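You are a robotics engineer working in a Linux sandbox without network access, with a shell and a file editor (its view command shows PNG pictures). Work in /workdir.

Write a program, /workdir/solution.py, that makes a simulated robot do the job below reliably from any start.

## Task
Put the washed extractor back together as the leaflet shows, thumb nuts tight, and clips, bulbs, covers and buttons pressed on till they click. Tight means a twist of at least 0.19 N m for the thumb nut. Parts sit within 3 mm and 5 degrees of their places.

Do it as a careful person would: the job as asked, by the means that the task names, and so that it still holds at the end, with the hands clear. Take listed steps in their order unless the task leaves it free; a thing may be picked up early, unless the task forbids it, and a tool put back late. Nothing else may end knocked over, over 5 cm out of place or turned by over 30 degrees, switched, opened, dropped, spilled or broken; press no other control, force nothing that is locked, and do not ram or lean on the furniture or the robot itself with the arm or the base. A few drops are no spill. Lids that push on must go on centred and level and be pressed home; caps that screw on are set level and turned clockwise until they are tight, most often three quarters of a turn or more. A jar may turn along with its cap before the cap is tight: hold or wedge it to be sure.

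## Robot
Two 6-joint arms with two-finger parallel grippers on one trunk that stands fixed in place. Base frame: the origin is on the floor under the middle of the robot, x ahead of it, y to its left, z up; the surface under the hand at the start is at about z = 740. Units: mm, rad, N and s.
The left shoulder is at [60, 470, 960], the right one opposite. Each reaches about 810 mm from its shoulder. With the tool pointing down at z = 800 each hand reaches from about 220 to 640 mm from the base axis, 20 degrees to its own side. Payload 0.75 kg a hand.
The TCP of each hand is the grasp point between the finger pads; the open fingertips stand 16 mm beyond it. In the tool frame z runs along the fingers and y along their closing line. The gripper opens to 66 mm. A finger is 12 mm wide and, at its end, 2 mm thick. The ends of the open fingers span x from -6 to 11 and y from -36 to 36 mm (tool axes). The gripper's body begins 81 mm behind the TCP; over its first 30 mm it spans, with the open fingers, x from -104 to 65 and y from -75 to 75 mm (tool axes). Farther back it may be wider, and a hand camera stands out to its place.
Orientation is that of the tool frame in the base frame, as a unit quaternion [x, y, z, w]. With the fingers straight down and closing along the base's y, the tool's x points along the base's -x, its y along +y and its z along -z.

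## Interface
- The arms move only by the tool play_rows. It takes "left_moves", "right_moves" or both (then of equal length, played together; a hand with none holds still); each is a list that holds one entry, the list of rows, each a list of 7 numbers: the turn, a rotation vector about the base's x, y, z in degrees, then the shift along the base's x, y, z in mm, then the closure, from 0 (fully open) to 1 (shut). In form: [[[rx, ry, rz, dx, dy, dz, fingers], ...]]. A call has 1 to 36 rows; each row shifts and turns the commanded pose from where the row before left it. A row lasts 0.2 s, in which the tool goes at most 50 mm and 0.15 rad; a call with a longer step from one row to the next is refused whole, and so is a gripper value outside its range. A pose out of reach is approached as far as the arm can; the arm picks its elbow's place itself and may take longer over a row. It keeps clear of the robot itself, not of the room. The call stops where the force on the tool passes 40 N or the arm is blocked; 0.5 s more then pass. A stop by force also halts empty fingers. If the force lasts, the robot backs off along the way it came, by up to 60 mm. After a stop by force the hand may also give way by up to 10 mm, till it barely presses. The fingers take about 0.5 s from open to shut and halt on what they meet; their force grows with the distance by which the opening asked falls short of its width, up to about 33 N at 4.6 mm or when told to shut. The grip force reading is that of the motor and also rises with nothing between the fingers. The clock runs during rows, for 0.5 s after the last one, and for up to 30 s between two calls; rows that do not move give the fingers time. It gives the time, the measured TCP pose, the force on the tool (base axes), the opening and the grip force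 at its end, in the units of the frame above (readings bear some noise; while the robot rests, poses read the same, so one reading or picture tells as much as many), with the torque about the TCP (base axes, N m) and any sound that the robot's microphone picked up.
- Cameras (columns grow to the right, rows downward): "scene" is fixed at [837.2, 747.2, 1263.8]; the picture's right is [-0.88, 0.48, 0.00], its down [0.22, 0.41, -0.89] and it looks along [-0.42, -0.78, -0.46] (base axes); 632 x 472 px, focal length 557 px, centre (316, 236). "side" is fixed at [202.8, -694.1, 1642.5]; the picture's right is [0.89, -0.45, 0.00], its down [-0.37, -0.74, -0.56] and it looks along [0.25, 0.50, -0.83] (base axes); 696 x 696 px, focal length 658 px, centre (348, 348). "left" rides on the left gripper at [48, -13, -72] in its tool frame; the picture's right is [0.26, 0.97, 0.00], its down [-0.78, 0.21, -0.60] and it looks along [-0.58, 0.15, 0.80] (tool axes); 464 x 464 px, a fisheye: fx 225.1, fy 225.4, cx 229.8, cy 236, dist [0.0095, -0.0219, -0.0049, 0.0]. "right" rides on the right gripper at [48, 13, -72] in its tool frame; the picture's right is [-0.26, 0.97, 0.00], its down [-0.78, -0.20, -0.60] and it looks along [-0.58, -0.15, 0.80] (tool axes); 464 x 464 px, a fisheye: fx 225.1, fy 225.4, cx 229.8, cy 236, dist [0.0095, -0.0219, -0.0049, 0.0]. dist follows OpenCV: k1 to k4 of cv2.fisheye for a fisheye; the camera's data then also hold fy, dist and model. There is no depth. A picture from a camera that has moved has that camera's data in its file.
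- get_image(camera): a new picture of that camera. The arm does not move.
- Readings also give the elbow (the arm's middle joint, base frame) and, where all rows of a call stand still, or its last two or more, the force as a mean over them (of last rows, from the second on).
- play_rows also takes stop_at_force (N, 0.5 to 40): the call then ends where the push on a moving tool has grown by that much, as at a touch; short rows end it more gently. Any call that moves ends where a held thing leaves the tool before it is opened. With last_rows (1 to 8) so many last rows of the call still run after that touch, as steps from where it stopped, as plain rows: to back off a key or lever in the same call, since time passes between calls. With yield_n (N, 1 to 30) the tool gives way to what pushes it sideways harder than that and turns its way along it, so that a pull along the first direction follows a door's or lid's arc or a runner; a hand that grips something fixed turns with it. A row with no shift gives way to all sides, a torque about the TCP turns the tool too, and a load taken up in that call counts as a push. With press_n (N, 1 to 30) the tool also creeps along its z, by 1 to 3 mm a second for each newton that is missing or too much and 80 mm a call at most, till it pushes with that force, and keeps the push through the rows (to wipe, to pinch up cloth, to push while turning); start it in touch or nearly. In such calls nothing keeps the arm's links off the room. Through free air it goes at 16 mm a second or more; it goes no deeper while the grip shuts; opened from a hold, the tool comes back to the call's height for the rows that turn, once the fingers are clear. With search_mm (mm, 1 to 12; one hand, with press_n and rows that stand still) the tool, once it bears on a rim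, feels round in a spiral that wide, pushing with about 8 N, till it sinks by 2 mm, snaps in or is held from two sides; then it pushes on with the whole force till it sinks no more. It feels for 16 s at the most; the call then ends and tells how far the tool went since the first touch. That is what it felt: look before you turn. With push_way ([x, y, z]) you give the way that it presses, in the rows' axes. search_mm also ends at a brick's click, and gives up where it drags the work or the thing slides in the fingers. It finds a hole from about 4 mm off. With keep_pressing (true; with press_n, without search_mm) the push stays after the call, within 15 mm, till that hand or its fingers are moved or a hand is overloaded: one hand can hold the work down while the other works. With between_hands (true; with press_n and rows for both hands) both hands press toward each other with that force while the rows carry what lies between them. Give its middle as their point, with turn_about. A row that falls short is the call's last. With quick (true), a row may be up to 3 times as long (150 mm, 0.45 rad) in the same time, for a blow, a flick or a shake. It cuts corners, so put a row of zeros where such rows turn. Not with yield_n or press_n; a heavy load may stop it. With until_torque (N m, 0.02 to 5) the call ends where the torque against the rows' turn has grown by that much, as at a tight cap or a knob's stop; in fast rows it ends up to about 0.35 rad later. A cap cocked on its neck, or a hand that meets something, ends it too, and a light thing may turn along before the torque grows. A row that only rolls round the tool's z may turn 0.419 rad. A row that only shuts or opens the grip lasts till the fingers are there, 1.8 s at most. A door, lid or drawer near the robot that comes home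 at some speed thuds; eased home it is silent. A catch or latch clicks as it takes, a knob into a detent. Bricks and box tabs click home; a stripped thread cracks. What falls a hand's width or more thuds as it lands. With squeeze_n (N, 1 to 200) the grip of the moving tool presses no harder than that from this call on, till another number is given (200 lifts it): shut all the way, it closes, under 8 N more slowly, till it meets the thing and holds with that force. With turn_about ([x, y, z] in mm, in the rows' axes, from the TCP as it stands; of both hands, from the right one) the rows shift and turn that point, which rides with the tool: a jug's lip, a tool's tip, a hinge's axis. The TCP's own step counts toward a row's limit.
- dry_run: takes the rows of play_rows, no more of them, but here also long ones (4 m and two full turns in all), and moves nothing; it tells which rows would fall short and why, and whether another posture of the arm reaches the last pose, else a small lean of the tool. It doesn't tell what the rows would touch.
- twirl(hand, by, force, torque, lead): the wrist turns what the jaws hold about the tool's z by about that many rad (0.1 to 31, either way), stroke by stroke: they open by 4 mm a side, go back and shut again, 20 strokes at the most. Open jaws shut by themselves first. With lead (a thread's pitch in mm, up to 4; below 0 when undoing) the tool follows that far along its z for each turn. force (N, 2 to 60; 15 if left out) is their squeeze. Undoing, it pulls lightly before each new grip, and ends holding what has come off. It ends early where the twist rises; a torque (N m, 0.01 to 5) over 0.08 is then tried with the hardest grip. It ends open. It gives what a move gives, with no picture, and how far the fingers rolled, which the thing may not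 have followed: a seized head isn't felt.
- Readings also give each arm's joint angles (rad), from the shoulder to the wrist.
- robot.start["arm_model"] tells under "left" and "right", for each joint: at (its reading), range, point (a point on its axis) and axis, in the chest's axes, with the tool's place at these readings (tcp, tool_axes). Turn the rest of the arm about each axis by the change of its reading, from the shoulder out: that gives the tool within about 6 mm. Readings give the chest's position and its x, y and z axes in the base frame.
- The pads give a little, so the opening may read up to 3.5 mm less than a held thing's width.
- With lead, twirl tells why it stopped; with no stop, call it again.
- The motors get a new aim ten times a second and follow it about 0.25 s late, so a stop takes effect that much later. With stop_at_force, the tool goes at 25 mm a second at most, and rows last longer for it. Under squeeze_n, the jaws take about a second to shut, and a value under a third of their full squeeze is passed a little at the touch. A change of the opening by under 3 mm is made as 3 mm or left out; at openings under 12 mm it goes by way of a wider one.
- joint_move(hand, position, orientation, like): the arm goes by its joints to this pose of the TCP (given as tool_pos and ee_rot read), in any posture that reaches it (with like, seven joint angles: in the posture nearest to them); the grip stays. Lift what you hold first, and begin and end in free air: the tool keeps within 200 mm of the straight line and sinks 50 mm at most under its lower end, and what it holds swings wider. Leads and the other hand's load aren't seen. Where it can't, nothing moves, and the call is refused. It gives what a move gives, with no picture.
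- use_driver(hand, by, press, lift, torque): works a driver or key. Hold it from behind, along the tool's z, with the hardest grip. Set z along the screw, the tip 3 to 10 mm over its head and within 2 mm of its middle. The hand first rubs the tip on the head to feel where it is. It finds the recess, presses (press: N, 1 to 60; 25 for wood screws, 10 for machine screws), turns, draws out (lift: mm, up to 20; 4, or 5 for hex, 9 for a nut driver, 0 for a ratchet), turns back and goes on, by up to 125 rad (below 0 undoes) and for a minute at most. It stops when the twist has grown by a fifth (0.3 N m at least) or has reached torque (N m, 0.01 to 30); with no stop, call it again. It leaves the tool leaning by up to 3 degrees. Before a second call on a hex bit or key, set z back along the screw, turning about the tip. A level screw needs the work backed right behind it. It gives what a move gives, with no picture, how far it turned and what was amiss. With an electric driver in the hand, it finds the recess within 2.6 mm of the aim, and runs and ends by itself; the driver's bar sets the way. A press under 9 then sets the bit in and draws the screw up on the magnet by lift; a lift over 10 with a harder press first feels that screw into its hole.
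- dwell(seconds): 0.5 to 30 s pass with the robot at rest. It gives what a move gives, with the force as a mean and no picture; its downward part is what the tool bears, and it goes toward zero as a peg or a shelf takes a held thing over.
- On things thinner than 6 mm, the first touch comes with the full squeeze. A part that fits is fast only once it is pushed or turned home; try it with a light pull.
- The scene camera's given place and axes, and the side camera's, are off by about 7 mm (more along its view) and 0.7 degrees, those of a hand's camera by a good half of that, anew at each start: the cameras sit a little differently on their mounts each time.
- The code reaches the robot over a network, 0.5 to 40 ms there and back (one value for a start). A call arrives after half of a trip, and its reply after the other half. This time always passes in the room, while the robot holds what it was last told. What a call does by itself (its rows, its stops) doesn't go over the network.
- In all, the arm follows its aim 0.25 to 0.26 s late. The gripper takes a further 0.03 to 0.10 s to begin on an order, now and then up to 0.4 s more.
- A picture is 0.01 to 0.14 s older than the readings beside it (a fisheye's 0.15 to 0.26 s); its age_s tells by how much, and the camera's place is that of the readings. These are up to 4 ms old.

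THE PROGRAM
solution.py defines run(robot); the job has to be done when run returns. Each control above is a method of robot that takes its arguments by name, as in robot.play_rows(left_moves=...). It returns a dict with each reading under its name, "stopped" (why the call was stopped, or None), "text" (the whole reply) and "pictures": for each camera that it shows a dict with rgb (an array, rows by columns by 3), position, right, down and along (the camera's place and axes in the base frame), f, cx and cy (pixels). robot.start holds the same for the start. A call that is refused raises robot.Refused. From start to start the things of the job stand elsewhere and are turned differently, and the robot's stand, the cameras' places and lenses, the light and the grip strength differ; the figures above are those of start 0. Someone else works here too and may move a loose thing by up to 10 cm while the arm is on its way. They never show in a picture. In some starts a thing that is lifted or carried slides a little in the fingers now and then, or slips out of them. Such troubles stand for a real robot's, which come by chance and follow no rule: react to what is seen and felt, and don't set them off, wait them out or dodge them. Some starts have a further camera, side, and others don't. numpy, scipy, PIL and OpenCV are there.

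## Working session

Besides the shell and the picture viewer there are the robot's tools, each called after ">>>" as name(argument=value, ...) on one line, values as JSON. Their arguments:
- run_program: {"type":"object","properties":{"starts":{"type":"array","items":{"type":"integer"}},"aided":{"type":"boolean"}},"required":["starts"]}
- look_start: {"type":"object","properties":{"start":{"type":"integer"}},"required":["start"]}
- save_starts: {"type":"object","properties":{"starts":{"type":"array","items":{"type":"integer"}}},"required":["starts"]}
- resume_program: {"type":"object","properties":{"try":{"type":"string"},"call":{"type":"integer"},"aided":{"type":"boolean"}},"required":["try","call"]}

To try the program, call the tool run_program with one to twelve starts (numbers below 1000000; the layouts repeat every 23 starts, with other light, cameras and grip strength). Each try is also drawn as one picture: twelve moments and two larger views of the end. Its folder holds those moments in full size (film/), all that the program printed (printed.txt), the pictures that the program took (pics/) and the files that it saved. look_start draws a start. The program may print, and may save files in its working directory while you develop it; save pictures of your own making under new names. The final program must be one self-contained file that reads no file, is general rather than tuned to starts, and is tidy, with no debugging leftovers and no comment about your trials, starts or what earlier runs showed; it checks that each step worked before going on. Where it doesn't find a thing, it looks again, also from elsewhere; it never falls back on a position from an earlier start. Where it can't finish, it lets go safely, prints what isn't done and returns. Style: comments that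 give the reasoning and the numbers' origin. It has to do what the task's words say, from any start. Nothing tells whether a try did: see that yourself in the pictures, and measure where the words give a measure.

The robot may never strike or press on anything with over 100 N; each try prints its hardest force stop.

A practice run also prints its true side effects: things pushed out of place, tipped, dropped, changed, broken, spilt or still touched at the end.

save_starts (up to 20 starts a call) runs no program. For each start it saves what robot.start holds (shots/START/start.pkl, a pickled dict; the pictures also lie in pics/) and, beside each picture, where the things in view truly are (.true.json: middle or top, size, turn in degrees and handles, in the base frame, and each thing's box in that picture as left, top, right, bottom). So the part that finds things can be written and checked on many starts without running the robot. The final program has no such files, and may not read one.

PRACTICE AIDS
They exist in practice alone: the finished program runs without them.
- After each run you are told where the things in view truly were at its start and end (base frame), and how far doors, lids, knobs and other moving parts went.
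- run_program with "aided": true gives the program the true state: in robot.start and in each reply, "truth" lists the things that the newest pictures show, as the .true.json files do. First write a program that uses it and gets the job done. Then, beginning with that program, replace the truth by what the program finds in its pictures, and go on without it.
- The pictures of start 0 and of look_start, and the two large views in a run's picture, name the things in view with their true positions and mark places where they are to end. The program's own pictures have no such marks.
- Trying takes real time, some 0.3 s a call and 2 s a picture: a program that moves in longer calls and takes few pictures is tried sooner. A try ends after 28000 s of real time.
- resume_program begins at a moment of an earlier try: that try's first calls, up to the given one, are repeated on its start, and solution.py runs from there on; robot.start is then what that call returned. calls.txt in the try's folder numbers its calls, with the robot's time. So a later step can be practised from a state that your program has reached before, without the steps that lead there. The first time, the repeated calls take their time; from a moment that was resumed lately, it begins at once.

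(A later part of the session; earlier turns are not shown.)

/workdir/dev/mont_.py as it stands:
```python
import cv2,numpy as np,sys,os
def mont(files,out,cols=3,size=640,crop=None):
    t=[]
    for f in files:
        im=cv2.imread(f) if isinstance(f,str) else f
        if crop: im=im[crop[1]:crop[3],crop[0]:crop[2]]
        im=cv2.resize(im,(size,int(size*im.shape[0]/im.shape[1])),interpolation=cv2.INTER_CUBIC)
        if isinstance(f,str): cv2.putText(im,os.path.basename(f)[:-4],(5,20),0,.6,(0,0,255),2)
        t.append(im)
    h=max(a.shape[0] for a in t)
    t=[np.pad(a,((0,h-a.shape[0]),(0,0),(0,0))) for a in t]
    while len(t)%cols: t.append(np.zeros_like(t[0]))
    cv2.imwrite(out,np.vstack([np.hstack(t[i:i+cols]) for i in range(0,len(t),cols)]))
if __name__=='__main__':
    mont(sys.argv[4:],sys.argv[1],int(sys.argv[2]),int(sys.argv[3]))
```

View /workdir/v/m1.png

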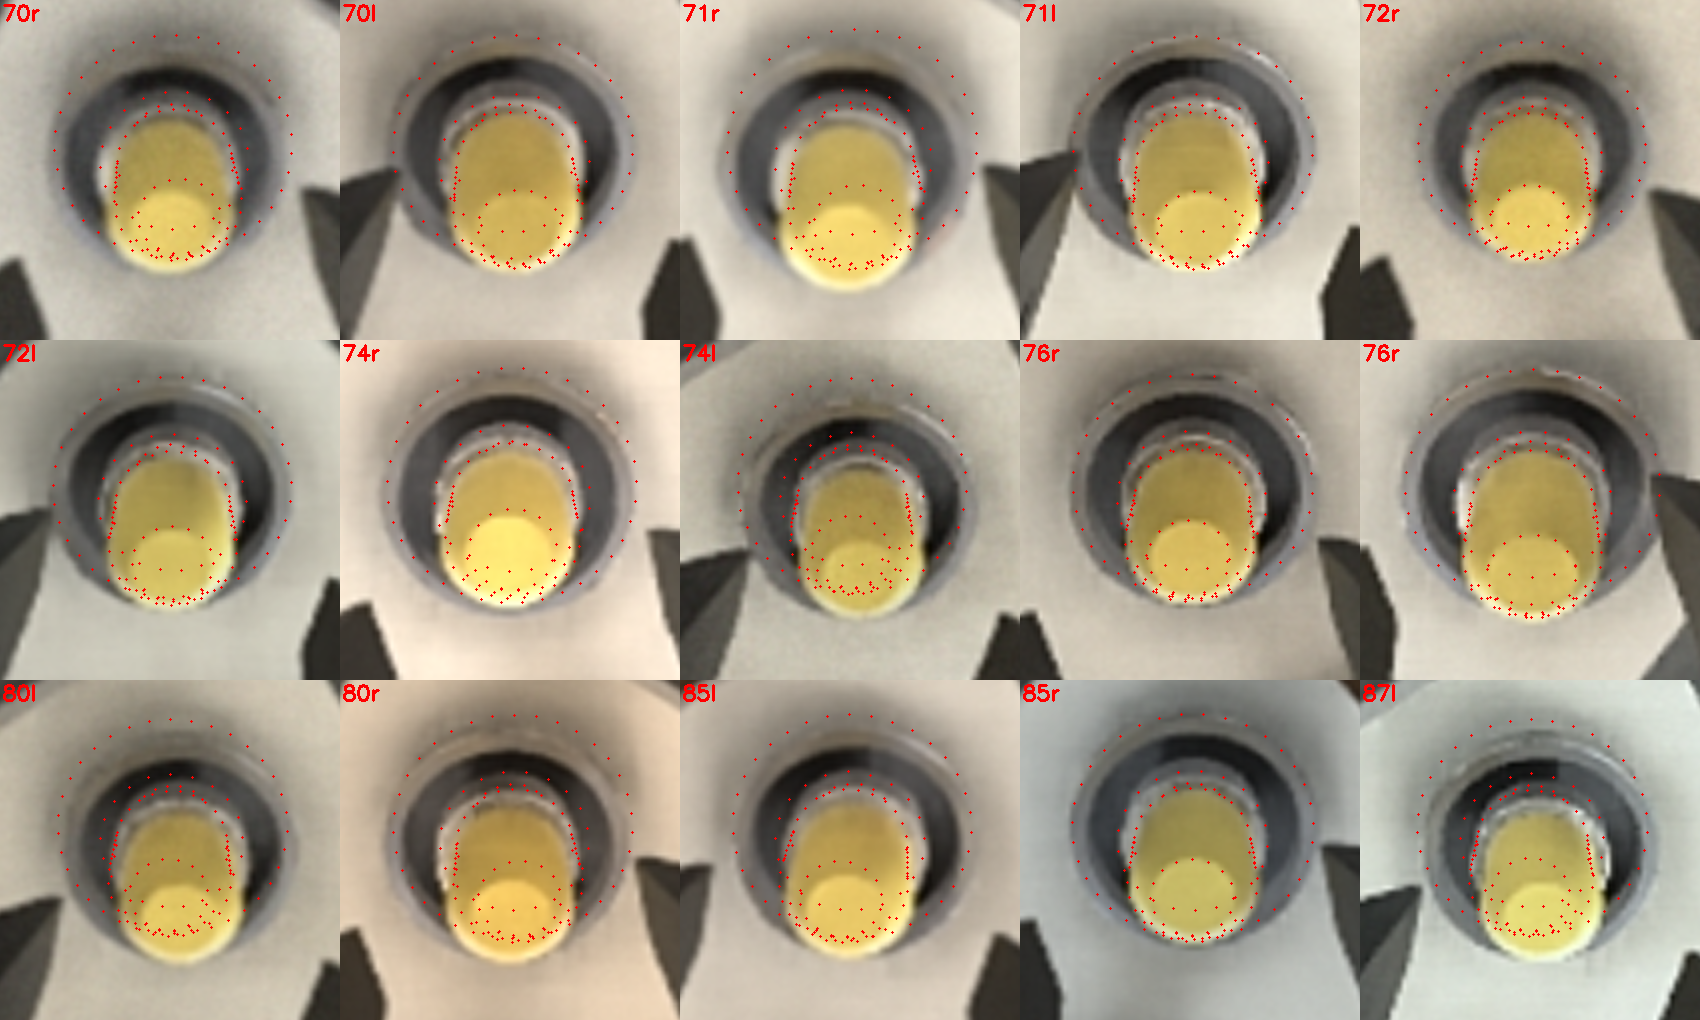

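```bash
cd /workdir && wc -l src/*.py && cat src/20_picture.py src/30_body.py
```

```text
   201 src/10_geometry.py
   265 src/20_picture.py
    90 src/30_body.py
   256 src/35_parts.py
   236 src/40_arm.py
    72 src/60_survey.py
   114 src/65_scene.py
   208 src/70_plan.py
   285 src/72_planner.py
   135 src/73_fallen.py
    33 src/75_steps.py
   353 src/80_carry.py
   262 src/90_job.py
  2510 total
# ----------------------------------------------------------------------------------------------
# Shapes. A solid is an upright cylinder or box; an edge sample is a point and a tangent, with the
# top face on the tangent's left.
# ----------------------------------------------------------------------------------------------

def line(a, b, step=4.0):
    a, b = np.array(a, float), np.array(b, float)
    count = max(2, int(norm(b - a) / step))
    share = (np.arange(count)[:, None] + 1) / (count + 1)
    return np.hstack([a + share * (b - a), np.tile((b - a) / norm(b - a), (count, 1))])


def circle(x, y, z, r, step=3.0):
    a = np.linspace(0, 2 * np.pi, max(16, int(2 * np.pi * r / step)), endpoint=False)
    return np.stack([x + r * np.cos(a), y + r * np.sin(a), z + 0 * a, -np.sin(a), np.cos(a), 0 * a], 1)


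def rectangle(x, y, z, half_x, half_y, step=4.0):
    corners = [(x + i * half_x, y + j * half_y, z) for i, j in ((-1, -1), (1, -1), (1, 1), (-1, 1))]
    return np.vstack([line(corners[i - 1], corners[i], step) for i in range(4)])


def hole(edges):
    return edges * [1, 1, 1, -1, -1, -1]


class Cylinder:
    def __init__(self, radius, low, high, x=0.0, y=0.0):
        self.radius, self.low, self.high, self.middle = radius, low, high, np.array([x, y])

    def rim(self, z):
        return circle(*self.middle, z, self.radius, max(2.0, self.radius / 10))

    def uprights(self, eye):
        """Where the side's outline stands as seen from the eye."""
        d = eye[:2] - self.middle
        half = np.arccos(min(self.radius / (norm(d) + 1e-9), 1))
        return [self.middle + self.radius * rot_z(np.arctan2(d[1], d[0]) + s * half)[:2, 0] for s in (-1, 1)]

    def beside(self, P):
        return np.hypot(*(P[:, :2] - self.middle).T) - self.radius

    def crossing(self, P, D):
        """The stretch of each ray P + t D that lies within the outline."""
        p, d = P[:, :2] - self.middle, D[:, :2]
        a, b = (d * d).sum(1) + 1e-12, (p * d).sum(1)
        root = np.sqrt(np.maximum(b * b - a * ((p * p).sum(1) - self.radius ** 2), 0))
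        return (-b - root) / a, (-b + root) / a


class Box:
    def __init__(self, half_x, half_y, low, high, x=0.0, y=0.0, corner=0.0):
        self.half, self.low, self.high, self.middle = np.array([half_x, half_y]), low, high, np.array([x, y])
        self.corner = corner  # the radius of its upright edges

    def rim(self, z):
        edges = rectangle(*self.middle, z, *self.half)
        return edges[self.beside(edges) < 0.2]

    def uprights(self, eye):
        axes = [self.middle + (self.half - self.corner) * (i, j) for i in (-1, 1) for j in (-1, 1)]
        return [u for a in axes for u in Cylinder(self.corner, 0, 0, *a).uprights(eye)] if self.corner else axes

    def beside(self, P):
        d = np.abs(P[:, :2] - self.middle) - self.half + self.corner
        return np.hypot(*np.maximum(d, 0).T) + np.minimum(d.max(1), 0) - self.corner

    def crossing(self, P, D):
        ends = (np.array([-self.half, self.half])[:, None] + self.middle - P[:, :2]) / (D[:, :2] + 1e-9)
        return ends.min(0).max(1), ends.max(0).min(1)


def distance(solids, P):
    """From each point to the nearest solid; below zero inside one."""
    out = np.full(len(P), np.inf)
    for solid in solids:
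        a, b = solid.beside(P), np.maximum(solid.low - P[:, 2], P[:, 2] - solid.high)
        out = np.minimum(out, np.hypot(np.maximum(a, 0), np.maximum(b, 0)) + np.minimum(np.maximum(a, b), 0))
    return out


def passage(solid, P, D):
    """Where each ray P + t D enters a solid and where it leaves it."""
    enter, leave = solid.crossing(P, D)
    ends = (np.array([[solid.low], [solid.high]]) - P[:, 2]) / (D[:, 2] + 1e-9)
    return np.maximum(enter, ends.min(0)), np.minimum(leave, ends.max(0))


def hidden(solids, P, eye):
    """Which points have more than a millimetre of solid between them and the eye."""
    D = eye - P
    length, out = np.linalg.norm(D, axis=1), np.zeros(len(P), bool)
    for solid in solids:
        enter, leave = passage(solid, P, D)
        out |= (np.minimum(leave, 1) - np.maximum(enter, 0)) * length > 1
    return out


def outline(solids, others, eye):
    """The edge samples that bound some solids as seen from the eye, less those behind others."""
    E = np.vstack([s.rim(z) for s in solids for z in (s.low, s.high)]
                  + [line((*u, s.low), (*u, s.high), 2) for s in solids if s.high - s.low > 4 for u in s.uprights(eye)])
    across = np.cross(eye - E[:, :3], E[:, 3:])
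    across /= np.linalg.norm(across, axis=1, keepdims=True) + 1e-9
    left, right = (hidden(solids, 2 * (E[:, :3] + 0.6 * s * across) - eye, eye) for s in (1, -1))
    return np.where(right[:, None], hole(E), E)[(left != right) & ~hidden(others, E[:, :3], eye)]


# ----------------------------------------------------------------------------------------------
# Pictures and edge fitting
# ----------------------------------------------------------------------------------------------

MESH = "mesh"  # as a tone: the picture's texture


class Picture:
    """A hand camera's fisheye picture. Points are given in the camera's frame."""

    def __init__(self, data):
        self.raw = np.asarray(data["rgb"], np.uint8)
        self.cast = np.ones(3, np.float32)
        self.focal = np.array([data["f"], data.get("fy", data["f"])])
        self.centre = np.array([data["cx"], data["cy"]])
        self.dist = np.array(data["dist"])
        axes = np.array([data["right"], data["down"], data["along"]]).T
        self.pose = self.given = pose(Rotation.from_matrix(axes).as_matrix(), data["position"])
        self.free = self.disc = np.zeros(self.raw.shape[:2], np.uint8)  # free: the lens's disc less the fingers
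        cv2.circle(self.disc, tuple(int(c) for c in self.centre), 233, 1, -1)
        self.disc[[0, 1, -2, -1]] = self.disc[:, [0, 1, -2, -1]] = 0

    def logs(self):
        """The logs of the colours, a little blurred; in them a contrast is the same in light and shade."""
        return cv2.GaussianBlur(np.log(self.raw + np.float32(15)), (0, 0), 0.8)

    def texture(self):
        """High on a mesh, which varies in two directions at once; low on faces and straight edges."""
        both = cv2.GaussianBlur(np.sqrt(cv2.cornerMinEigenVal(self.logs.mean(2), 5, 3).clip(0)), (0, 0), 2.2)
        return 150 * both / (cv2.blur(cv2.dilate(both, np.ones((21, 21))), (9, 9)) + 0.008)

    def pale(self):
        """High for white alone."""
        return np.minimum.reduce(cv2.split(self.raw)).astype(np.float32)

    def _stretch(self, angle):
        a, k = np.minimum(angle * angle, 1.7), self.dist
        return 1 + a * (k[0] + a * (k[1] + a * (k[2] + a * k[3])))

    def project(self, P):
        r = np.hypot(P[..., 0], P[..., 1]) + 1e-9
        angle = np.arctan2(r, P[..., 2])
        return P[..., :2] * (angle * self._stretch(angle) / r)[..., None] * self.focal + self.centre

    def ray(self, uv):
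        x = (np.asarray(uv, float) - self.centre) / self.focal
        angle = r = np.hypot(x[..., 0], x[..., 1]) + 1e-9
        for _ in range(6):
            angle = r / self._stretch(angle)
        return np.concatenate([x * (np.sin(angle) / r)[..., None], np.cos(angle)[..., None]], -1)

    @staticmethod
    def sample(image, uv):
        """The image's values at a list or a grid of pixels."""
        if not uv.size:
            return np.zeros(uv.shape[:-1] + image.shape[2:], image.dtype)
        if uv.ndim == 2:  # OpenCV takes rows of limited length
            return np.concatenate([Picture.sample(image, uv[None, i:i + 30000])[0] for i in range(0, len(uv), 30000)])
        return cv2.remap(image, uv.astype(np.float32), None, cv2.INTER_LINEAR)

    def pixels(self, points):
        """The pixels of points in the base frame."""
        return self.project(apply(inverse(self.pose), points))

    def without(self, loops):
        """A copy with some closed lines of the base frame struck out."""
        rest = copy.copy(self)
        rest.free = cv2.polylines(self.free.copy(), [self.pixels(P).round().astype(np.int32) for P in loops], True, 0, 7)
        return rest

    def unhidden(self, points, things):
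        """Which points lie clear of the things, each its solids and its pose."""
        shown = np.ones(len(points), bool)
        for solids, T in things:
            back = inverse(T)
            shown &= ~hidden(solids, apply(back, points), apply(back, self.pose[:3, 3]))
        return shown

    def sees(self, points, things=()):
        """Which points lie clear of the fingers too."""
        return (self.sample(self.free, self.pixels(points)) > 0) & self.unhidden(points, things)

    def strengths(self, T, edges, shifts, tone, contrast):
        """For each shift of a thing at T and each of its edge samples: how much of its contrast
        the picture has there (0 to 1), and whether the fingers leave it in view."""
        P = apply(T, edges[:, :3])
        along = self.pixels(P + 0.1 * edges[:, 3:] @ T[:3, :3].T) - self.pixels(P)
        across = 1.8 * along[:, ::-1] * [1, -1] / (np.linalg.norm(along, axis=1, keepdims=True) + 1e-9)
        uv, image = self.pixels(P + shifts[:, None]), self.texture if tone is MESH else self.logs
        step = self.sample(image, uv + across) - self.sample(image, uv - across)
        if tone is MESH:
            strength = step / 25
        else:
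            strength = np.linalg.norm(step, axis=2) / 0.3 if tone is None else step @ np.float32(tone) / min(0.7 * contrast, 0.4)
        return strength.clip(0, 1), self.sample(self.free, uv)

    def offsets(self, T, edges, reach, tone):
        """For each edge sample of a thing at T (base frame): how far along its normal the picture
        has an edge (px), how steep that is, and how the offset changes with a small motion of the
        thing in its own axes. With a tone (a mix of the colours, or an image) only a rise of it
        toward the face counts, without one any change of colour."""
        M = inverse(self.pose) @ T
        P = apply(M, edges[:, :3])
        uv = self.project(P)
        slopes = np.stack([self.project(P + 0.01 * axis) - uv for axis in M[:3, :3].T], 1) * 100
        along = (slopes * edges[:, 3:, None]).sum(1)
        along /= np.linalg.norm(along, axis=1, keepdims=True) + 1e-9
        normal = along[:, ::-1] * [1, -1]
        steps = np.arange(-reach - 1, reach + 1.01, 0.5)
        grid = uv[:, None] + steps[:, None] * normal[:, None]
        image = tone if isinstance(tone, np.ndarray) else self.texture if tone is MESH else self.raw
        profile = sum(self.sample(image, grid + k * along[:, None]).astype(np.float32) for k in (-0.8, 0, 0.8)) / 3
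        if isinstance(tone, tuple):
            profile = profile @ (tone / self.cast)
        rise, at = (profile[:, 3:] - profile[:, :-3]) / 1.5, (steps[3:] + steps[:-3]) / 2
        if rise.ndim == 3:
            rise = np.linalg.norm(rise, axis=2)
        peak = (rise[:, 1:-1] >= rise[:, :-2]) & (rise[:, 1:-1] > rise[:, 2:])
        merit = peak * np.maximum(rise[:, 1:-1], 0) * np.exp(-(at[1:-1] / reach) ** 2)
        best, row = merit.argmax(1) + 1, np.arange(len(uv))
        a, b, c = rise[row, best - 1], rise[row, best], rise[row, best + 1]
        offset = at[best] + np.clip(0.25 * (a - c) / np.minimum(a - 2 * b + c, -1e-6), -0.5, 0.5)
        shift = (slopes * normal[:, None]).sum(2)
        sharp = 0.45 if tone is MESH else 1  # a mesh's border is ragged
        return sharp * offset, b * (merit.max(1) > 0), sharp * np.hstack([shift, np.cross(edges[:, :3], shift)])


class Fit:
    """A thing's pose refined on the edges of a picture, looked for within so many pixels, round
    after round. `edges(T)` gives them, as pairs of samples and the tone that shows them. The prior
    is a pose and its spread along and about the given axes. Blur and shading make a thing look a
    little larger or smaller (`bleed`, in px, give or take `doubt`), which says nothing of its distance."""

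    def __init__(self, picture, T, edges, reaches, prior, spread, axes=np.eye(3), bleed=0.0, doubt=0.01):
        own = np.eye(7) / np.r_[spread, doubt][:, None]
        own[:6, :6] = own[:6, :6] @ np.kron(np.eye(2), axes.T @ T[:3, :3])
        stiffness = information = own.T @ own
        self.pose, self.support, self.count = T, 0.0, 0
        for reach in reaches:
            groups = [(samples[picture.sees(apply(self.pose, samples[:, :3]))], tone) for samples, tone in edges(self.pose)]
            seen = [picture.offsets(self.pose, samples, reach, tone) for samples, tone in groups if len(samples)]
            if not seen:
                break
            offset, slope, J = (np.concatenate(x) for x in zip(*seen))
            offset, J = offset + bleed, np.c_[J, np.ones(len(J))]
            trust, pull, x = np.clip((slope - 2.5) / 10, 0, 1), np.r_[gap(self.pose, prior), 0], np.zeros(7)  # grain stays under 2.5
            for share in (1, 0.5, 0.3, 0.2):  # outliers lose their say step by step
                weight = 2 * trust / (1 + ((offset - J @ x) / max(reach * share, 0.6)) ** 2) ** 2
                information = J.T @ (J * weight[:, None]) + stiffness
                x = np.linalg.solve(information, J.T @ (weight * offset) + stiffness @ pull)
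            self.pose = self.pose @ small(x[:6])
            agree = np.minimum(4 * trust, 1) * (np.abs(offset - J @ x) < 0.9)
            self.support, self.count = float(agree.mean()), len(offset)
        self.information = information[:6, :6]

# ----------------------------------------------------------------------------------------------
# The extractor's body, measured in the hand cameras' pictures. Its frame: x along the long side,
# y toward the back (away from the buttons), z = 0 in the top face.
# ----------------------------------------------------------------------------------------------

TABLE = 740.0
BODY_HEIGHT = 52.3
BODY_HALF = (179.5, 112.7)
FAN = (0.0, 32.3)
WELLS = [(-120.0, 32.3), (120.0, 32.3)]
POCKET = (62.1, -82.8)
STUDS = [(0.0, -32.7), (0.0, 97.3)]
PEGS = [(-120.0, -32.7), (120.0, -32.7)]
SOCKETS = [(-148.0, -82.7), (148.0, -82.7)]
DISCS = {"red": (-11.8, -79.9), "green": (-49.8, -79.9), "yellow": (-87.9, -79.9)}
OPENINGS = ([Cylinder(54.4, -40, 0, *FAN), Box(31.85, 18.9, -20, 0, *POCKET)] + [Box(42, 57.15, -30, 0, *w) for w in WELLS]
            + [Cylinder(13.4, 0, 0, *d) for d in DISCS.values()])
TOP_EDGES = np.vstack([rectangle(0, 0, 0, *BODY_HALF, 5)] + [hole(o.rim(0)) for o in OPENINGS])


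class Casing(Box):
    def crossing(self, P, D):
        """What lies in a well can be seen through its opening."""
        enter, leave = super().crossing(P, D)
        within = np.flatnonzero((self.beside(P) < 0) & (P[:, 2] < 0))
        if len(within):
            through = within[distance(OPENINGS, P[within] - D[within] * P[within, 2:] / D[within, 2:]) < 1e-6]
            leave[through] = enter[through]
        return enter, leave


BODY = [Casing(*BODY_HALF, -BODY_HEIGHT, 0)]


def level_grid(low, high, z, step):
    """Points on a level plane; rows go along y, columns along x."""
    x, y = np.meshgrid(np.arange(low[0], high[0], step), np.arange(low[1], high[1], step))
    return np.stack([x, y, np.full(x.shape, float(z))], -1)


def body_guesses(picture):
    """Rough poses of the body: where the picture, laid on the top face's plane, is white on the
    face and darker in its openings and round it."""
    step, z = 5.0, TABLE + BODY_HEIGHT
    grid = level_grid((0, -650), (950, 650), z, step)
    uv = picture.pixels(grid)
    pale, free = picture.sample(picture.pale(), uv), picture.sample(picture.free, uv)
    white = np.percentile(pale[free > 0], 95)
    evidence = (np.clip((pale / white - 0.8) / 0.12, -1, 1) * free).astype(np.float32)
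    window = level_grid((-240, -240), (241, 241), 0, step)
    found = []
    for yaw in np.arange(0, 360, 5) * DEG:
        P = window.reshape(-1, 3) @ rot_z(yaw)
        outside = BODY[0].beside(P)
        face = (outside < 0) & (distance(OPENINGS, P) > 0)
        template = np.where(face, 1, -1.0 * (outside < 20)).astype(np.float32).reshape(window.shape[:2])
        _, score, _, (column, row) = cv2.minMaxLoc(cv2.filter2D(evidence, -1, template, borderType=cv2.BORDER_CONSTANT))
        found.append((score, pose(rot_z(yaw), grid[row, column])))
    return [T for _, T in sorted(found, key=lambda f: -f[0])[:4]]


def fit_body(picture, guess, spread, reaches, things=()):
    """Fit the top face's edges. White spreads over a darker neighbour by about 0.28 px."""
    pale = picture.pale()
    return Fit(picture, guess, lambda T: [(TOP_EDGES[picture.unhidden(apply(T, TOP_EDGES[:, :3]), things)], pale)],
               reaches, guess, spread, bleed=0.28)


def colour_cast(pictures, body):
    """The colour that the white top face takes on, where it isn't overexposed."""
    spots = level_grid((-170, -105), (170, 105), 0, 8).reshape(-1, 3)
    spots = apply(body, spots[distance(OPENINGS, spots) > 6])
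    seen = np.vstack([p.sample(p.raw, p.pixels(spots[p.sees(spots)])) for p in pictures]).astype(np.float32)
    seen = seen[(seen.max(1) < 250) & (seen.min(1) > 120)]
    return np.median(seen / seen.mean(1, keepdims=True), 0) if len(seen) > 20 else np.ones(3, np.float32)


def search_body(picture, guesses, things=()):
    """The best fit from guesses that may be a few centimetres and degrees off."""
    best = None
    for guess in guesses:
        for shift in ((0, 0, 0), (0, 0, 15), (0, 0, -15), (12, 12, 0), (-12, 12, 0), (12, -12, 0), (-12, -12, 0)):
            fit = fit_body(picture, shifted(guess, shift), [30] * 3 + [0.1] * 3, (14, 10, 7, 5, 3, 2, 2), things)
            if best is None or fit.support * fit.count > best.support * best.count:
                best = fit
            if best.support > 0.8 and best.count > 150:
                return best
    return best
```

```bash
cd /workdir && cat /tmp/insp.py; cat src/10_geometry.py
```

```text
import sys; sys.path.insert(0,'/workdir/dev')
from presses import *
import collections
out=collections.defaultdict(list); ims=[]
C2=Kind("c22", [Cylinder(22, 0, 35)], [(circle(0, 0, 35, 22), None)], circle(0, 0, 35, 12), (96, 100, 104), LIGHT, 0.25)
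C3=Kind("c22top", [Cylinder(22, 0, 35)], [(circle(0, 0, 35, 21), None)], circle(0, 0, 35, 12), (96, 100, 104), LIGHT, 0.25)
C4=Kind("c22none", [Cylinder(22, 0, 35)], [], circle(0, 0, 35, 12), (96, 100, 104), LIGHT, 0.25)
for d in sorted(glob.glob('/workdir/runs/017_*')+glob.glob('/workdir/runs/022_*')):
    run=os.path.basename(d); L=load(run); cks=sorted(int(os.path.basename(f)[:-4]) for f in glob.glob(d+'/ck/*.pkl')); snap=False
    for l in open(d+'/notes.txt'):
        w=l.split()
        if 'snap' in l: snap=True
        if ' MOVE ' in l: snap=False
        if ' inspect ' in l and snap:
            n=int(w[0]); job=restore(run,max(c for c in cks if c<n)); a={x.name[0]:x for x in job.arms}[w[2]]
            while L[n][0]!='get_image': n-=1
            if L[n-1][0]=='get_image': n-=1
            a.read(L[n-1][2]); p=a.develop(Picture(L[n][2]['pictures'][a.name])); kind=KINDS[l.split(' inspect ')[1].split(' at=')[0]]
            f=search_body(p,[job.scene.body],job.scene.covers())
            if f.support<.8: continue
            B=fit_body(p,f.pose,[3]*3+[.4*DEG]*3,(4,3,2,2),job.scene.covers()).pose
            seat=min((s for st in STEPS for s in st if s.kind is kind),key=lambda s:norm(apply(B,(*s.place,0))-a.pose[:3,3])); g=B@seat.at(0)
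            if kind is BULB:
                im=cv2.resize(p.raw[...,::-1],None,fx=4,fy=4,interpolation=cv2.INTER_CUBIC)
                for E in [E for E,_ in kind.edges(p)(g)]+[circle(0,0,4,17.5),circle(0,0,9,10.5)]:
                    for u in p.pixels(apply(g,E[:,:3])): cv2.circle(im,tuple(((u+.5)*4-.5).round().astype(int)),1,(0,0,255),-1)
                u=(p.pixels(g[None,:3,3])[0]*4).astype(int); im=np.pad(im,((200,200),(200,200),(0,0)))[u[1]+60:u[1]+400,u[0]+30:u[0]+370].copy(); cv2.putText(im,run[9:]+w[2],(2,20),0,.7,(0,0,255),2); ims.append(im)
            for k in [kind]+[C2,C3,C4]*(kind is COVER):
              for sp,name in (([2,2,4],'free'),([2,2,.05],'z0')):
                f=Fit(p,g,k.edges(p,[(BODY,B)],kind not in PALE and k is kind),(6,4,3,2),g,sp+[.01,.01,.02],doubt=.3)
                out[k.name,name].append(np.r_[gap(g,f.pose)[:3]*[np.sign(seat.place[0]) if 'button' not in k.name else 1,1,1],f.support])
from mont_ import mont; mont(ims[:15],'/workdir/v/m1.png',5,340); print(np.array(out['bulb','z0'])[:15,:2].round(1).tolist())
for k,v in []: print(k,len(v),np.median(v,0).round(2).tolist(),np.std(v,0).round(2).tolist())
import copy
import dataclasses
import functools
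import itertools

import cv2
import numpy as np
from scipy.optimize import least_squares
from scipy.spatial.transform import Rotation

# ----------------------------------------------------------------------------------------------
# Poses (4 x 4, mm) and the arm's kinematics
# ----------------------------------------------------------------------------------------------

DEG = np.pi / 180
UP = np.array([0.0, 0.0, 1.0])


def rot_x(a):
    c, s = np.cos(a), np.sin(a)
    return np.array([[1, 0, 0], [0, c, -s], [0, s, c]])


def rot_y(a):
    c, s = np.cos(a), np.sin(a)
    return np.array([[c, 0, s], [0, 1, 0], [-s, 0, c]])


def rot_z(a):
    c, s = np.cos(a), np.sin(a)
    return np.array([[c, -s, 0], [s, c, 0], [0, 0, 1]])


def to_rotvec(R):
    return Rotation.from_matrix(R).as_rotvec()


def from_rotvec(v):
    return cv2.Rodrigues(np.array(v, float))[0]


def pose(R=None, p=(0, 0, 0)):
    T = np.eye(4)
    T[:3, 3] = p
    if R is not None:
        T[:3, :3] = R
    return T


def inverse(T):
    return pose(T[:3, :3].T, -T[:3, :3].T @ T[:3, 3])


def apply(T, points):
    return np.asarray(points, float) @ T[:3, :3].T + T[:3, 3]


def shifted(T, d):
    return pose(T[:3, :3], T[:3, 3] + d)


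def raised(T, height):
    return shifted(T, height * UP)


def turned(T, R, about):
    """T after the base-frame rotation R about a point."""
    return pose(R @ T[:3, :3], about + R @ (T[:3, 3] - about))


def small(x):
    """The pose of a shift and a rotation vector."""
    return pose(from_rotvec(x[3:]), x[:3])


def gap(A, B):
    """Shift and rotation vector from A to B, in A's own axes."""
    D = inverse(A) @ B
    return np.r_[D[:3, 3], to_rotvec(D[:3, :3])]


def norm(v):
    return float(np.linalg.norm(v))


def wrap(a, period=2 * np.pi):
    return (a + period / 2) % period - period / 2


def yaw_of(T):
    return np.arctan2(T[1, 0], T[0, 0])


def lean_of(T):
    return np.arccos(np.clip(T[2, 2], -1, 1))


def tool_axes(heading, tilt):
    """Closing line level; the fingers point down and, by tilt, toward the heading."""
    return rot_z(heading) @ rot_y(np.pi - tilt)


def toward(heading):
    return np.array([np.cos(heading), np.sin(heading), 0.0])


def heading_of(T):
    return np.arctan2(-T[0, 1], T[1, 1])


class Kinematics:
    """Waist, shoulder, elbow and a roll-pitch-roll wrist; all sizes from the robot's arm_model."""

    def __init__(self, model, chest):
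        real = [0, 1, 3, 4, 5, 6]  # the third of the seven listed joints does not move
        points, at = np.array(model["point"]) + chest, np.array(model["at"])
        self.limits = np.array(model["range"])[real]
        self.shoulder = points[1]
        self.sense = np.sign(model["axis"][0][2])  # one arm is the mirror image of the other
        upper = points[3] - points[1]
        self.upper, self.fore = norm(upper), norm(points[5] - points[3])
        self.hand = norm(model["tcp"] + chest - points[5])
        out = rot_z(self.sense * at[0])[:, 0]
        self.bend = np.arctan2(upper @ out, upper[2]) - at[1]  # the upper arm is cranked

    def links(self, q):
        """The tool's pose, the joints' axes and a point on each."""
        s = self.sense
        waist = rot_z(s * q[0])
        elbow = self.shoulder + waist @ rot_y(q[1] + self.bend)[:, 2] * self.upper
        fore = waist @ rot_y(q[1] + q[2])
        wrist = elbow + fore[:, 2] * self.fore
        rolled = fore @ rot_z(s * q[3])
        R = rolled @ rot_y(q[4]) @ rot_z(s * q[5])
        axes = [s * UP, waist[:, 1], waist[:, 1], s * fore[:, 2], rolled[:, 1], s * R[:, 2]]
        points = [self.shoulder, self.shoulder, elbow, wrist, wrist, wrist]
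        return pose(R, wrist + R[:, 2] * self.hand), np.array(axes), np.array(points)

    def forward(self, q):
        return self.links(q)[0]

    def jacobian(self, q, point):
        _, axes, points = self.links(q)
        return np.vstack([np.cross(axes, point - points).T, axes.T])

    def wrist(self, T):
        return T[..., :3, 3] - T[..., :3, 2] * self.hand - self.shoulder

    def bearing(self, p):
        return np.arctan2(p[1] - self.shoulder[1], p[0] - self.shoulder[0])

    def solve(self, T):
        """Joint angles with the elbow up, for a pose or a stack of them. A pose too far away gives
        the stretched arm."""
        (x, y, z), a, b, s = self.wrist(T).T, self.upper, self.fore, self.sense
        bearing = np.arctan2(y, x)
        elbow = np.arccos(np.clip((x * x + y * y + z * z - a * a - b * b) / (2 * a * b), -1, 1))
        lift = np.arctan2(np.hypot(x, y), z) - np.arctan2(b * np.sin(elbow), a + b * np.cos(elbow))
        cb, sb, cp, sp = np.cos(bearing), np.sin(bearing), np.cos(lift + elbow), np.sin(lift + elbow)
        forearm = np.array([[cb * cp, sb * cp, -sp], [-sb, cb, 0 * cb], [cb * sp, sb * sp, cp]])
        M = np.einsum("ij...,...jk->ik...", forearm, T[..., :3, :3])
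        return np.array([s * bearing, lift - self.bend, elbow + self.bend, s * np.arctan2(M[1, 2], M[0, 2]),
                         np.arccos(np.clip(M[2, 2], -1, 1)), s * np.arctan2(M[2, 1], -M[2, 0])]).T

    def reach_left(self, T):
        """How many mm farther out the wrist could go: till the arm is stretched or, low down, till
        the shoulder is at its end (a degree of it is worth 3 mm there)."""
        return np.minimum(self.upper + self.fore - 3 - np.linalg.norm(self.wrist(T), axis=-1),
                          3 * ((self.limits[1, 1] - self.solve(T).T[1]) / DEG - 1.5))

    def spare(self, T):
        """The reach left; below 0 for a pose to keep out of. Near a straight wrist the arm flips
        it, and the last joint needs room to turn."""
        q = self.solve(T).T / DEG
        return np.where((14 < q[4]) & (q[4] < 118) & (abs(q[3]) < 115) & (abs(q[5]) < 167) & (q[2] < 170), self.reach_left(T), -1.0)

    def straight(self, A, B, step=25.0):
        """Poses along a line from A to B, without A."""
        d, w = B[:3, 3] - A[:3, 3], to_rotvec(B[:3, :3] @ A[:3, :3].T)
        n = int(max(norm(d) / step, norm(w) / 0.1)) + 1
        return [pose(from_rotvec(w * t) @ A[:3, :3], A[:3, 3] + d * t) for t in np.arange(1, n + 1) / n]

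    def swing(self, A, B):
        """Poses from A to B, without A, with the wrist going round the shoulder. Such a way stays
        in reach, keeps a held part level and never winds the last joint past its end."""
        ends, tilts = [], []
        for T in (A, B):
            w = self.wrist(T)
            bearing = np.arctan2(w[1], w[0])
            ends.append(np.array([np.hypot(w[0], w[1]), w[2], bearing, wrap(heading_of(T) - bearing)]))
            tilts.append(rot_z(-heading_of(T)) @ T[:3, :3])
        change, tip = ends[1] - ends[0], to_rotvec(tilts[1] @ tilts[0].T)
        turn = np.hypot(change[2] + change[3], norm(tip))
        length = norm([change[0], change[1], change[2] * max(ends[0][0], ends[1][0])]) + self.hand * norm(tip)
        n, out = int(max(length / 35, turn / 0.12)) + 1, []
        for t in np.arange(1, n + 1) / n:
            r, z, bearing, roll = ends[0] + t * change
            R = rot_z(bearing + roll) @ from_rotvec(tip * t) @ tilts[0]
            out.append(pose(R, self.shoulder + [r * np.cos(bearing), r * np.sin(bearing), z] + R[:, 2] * self.hand))
        return out
```

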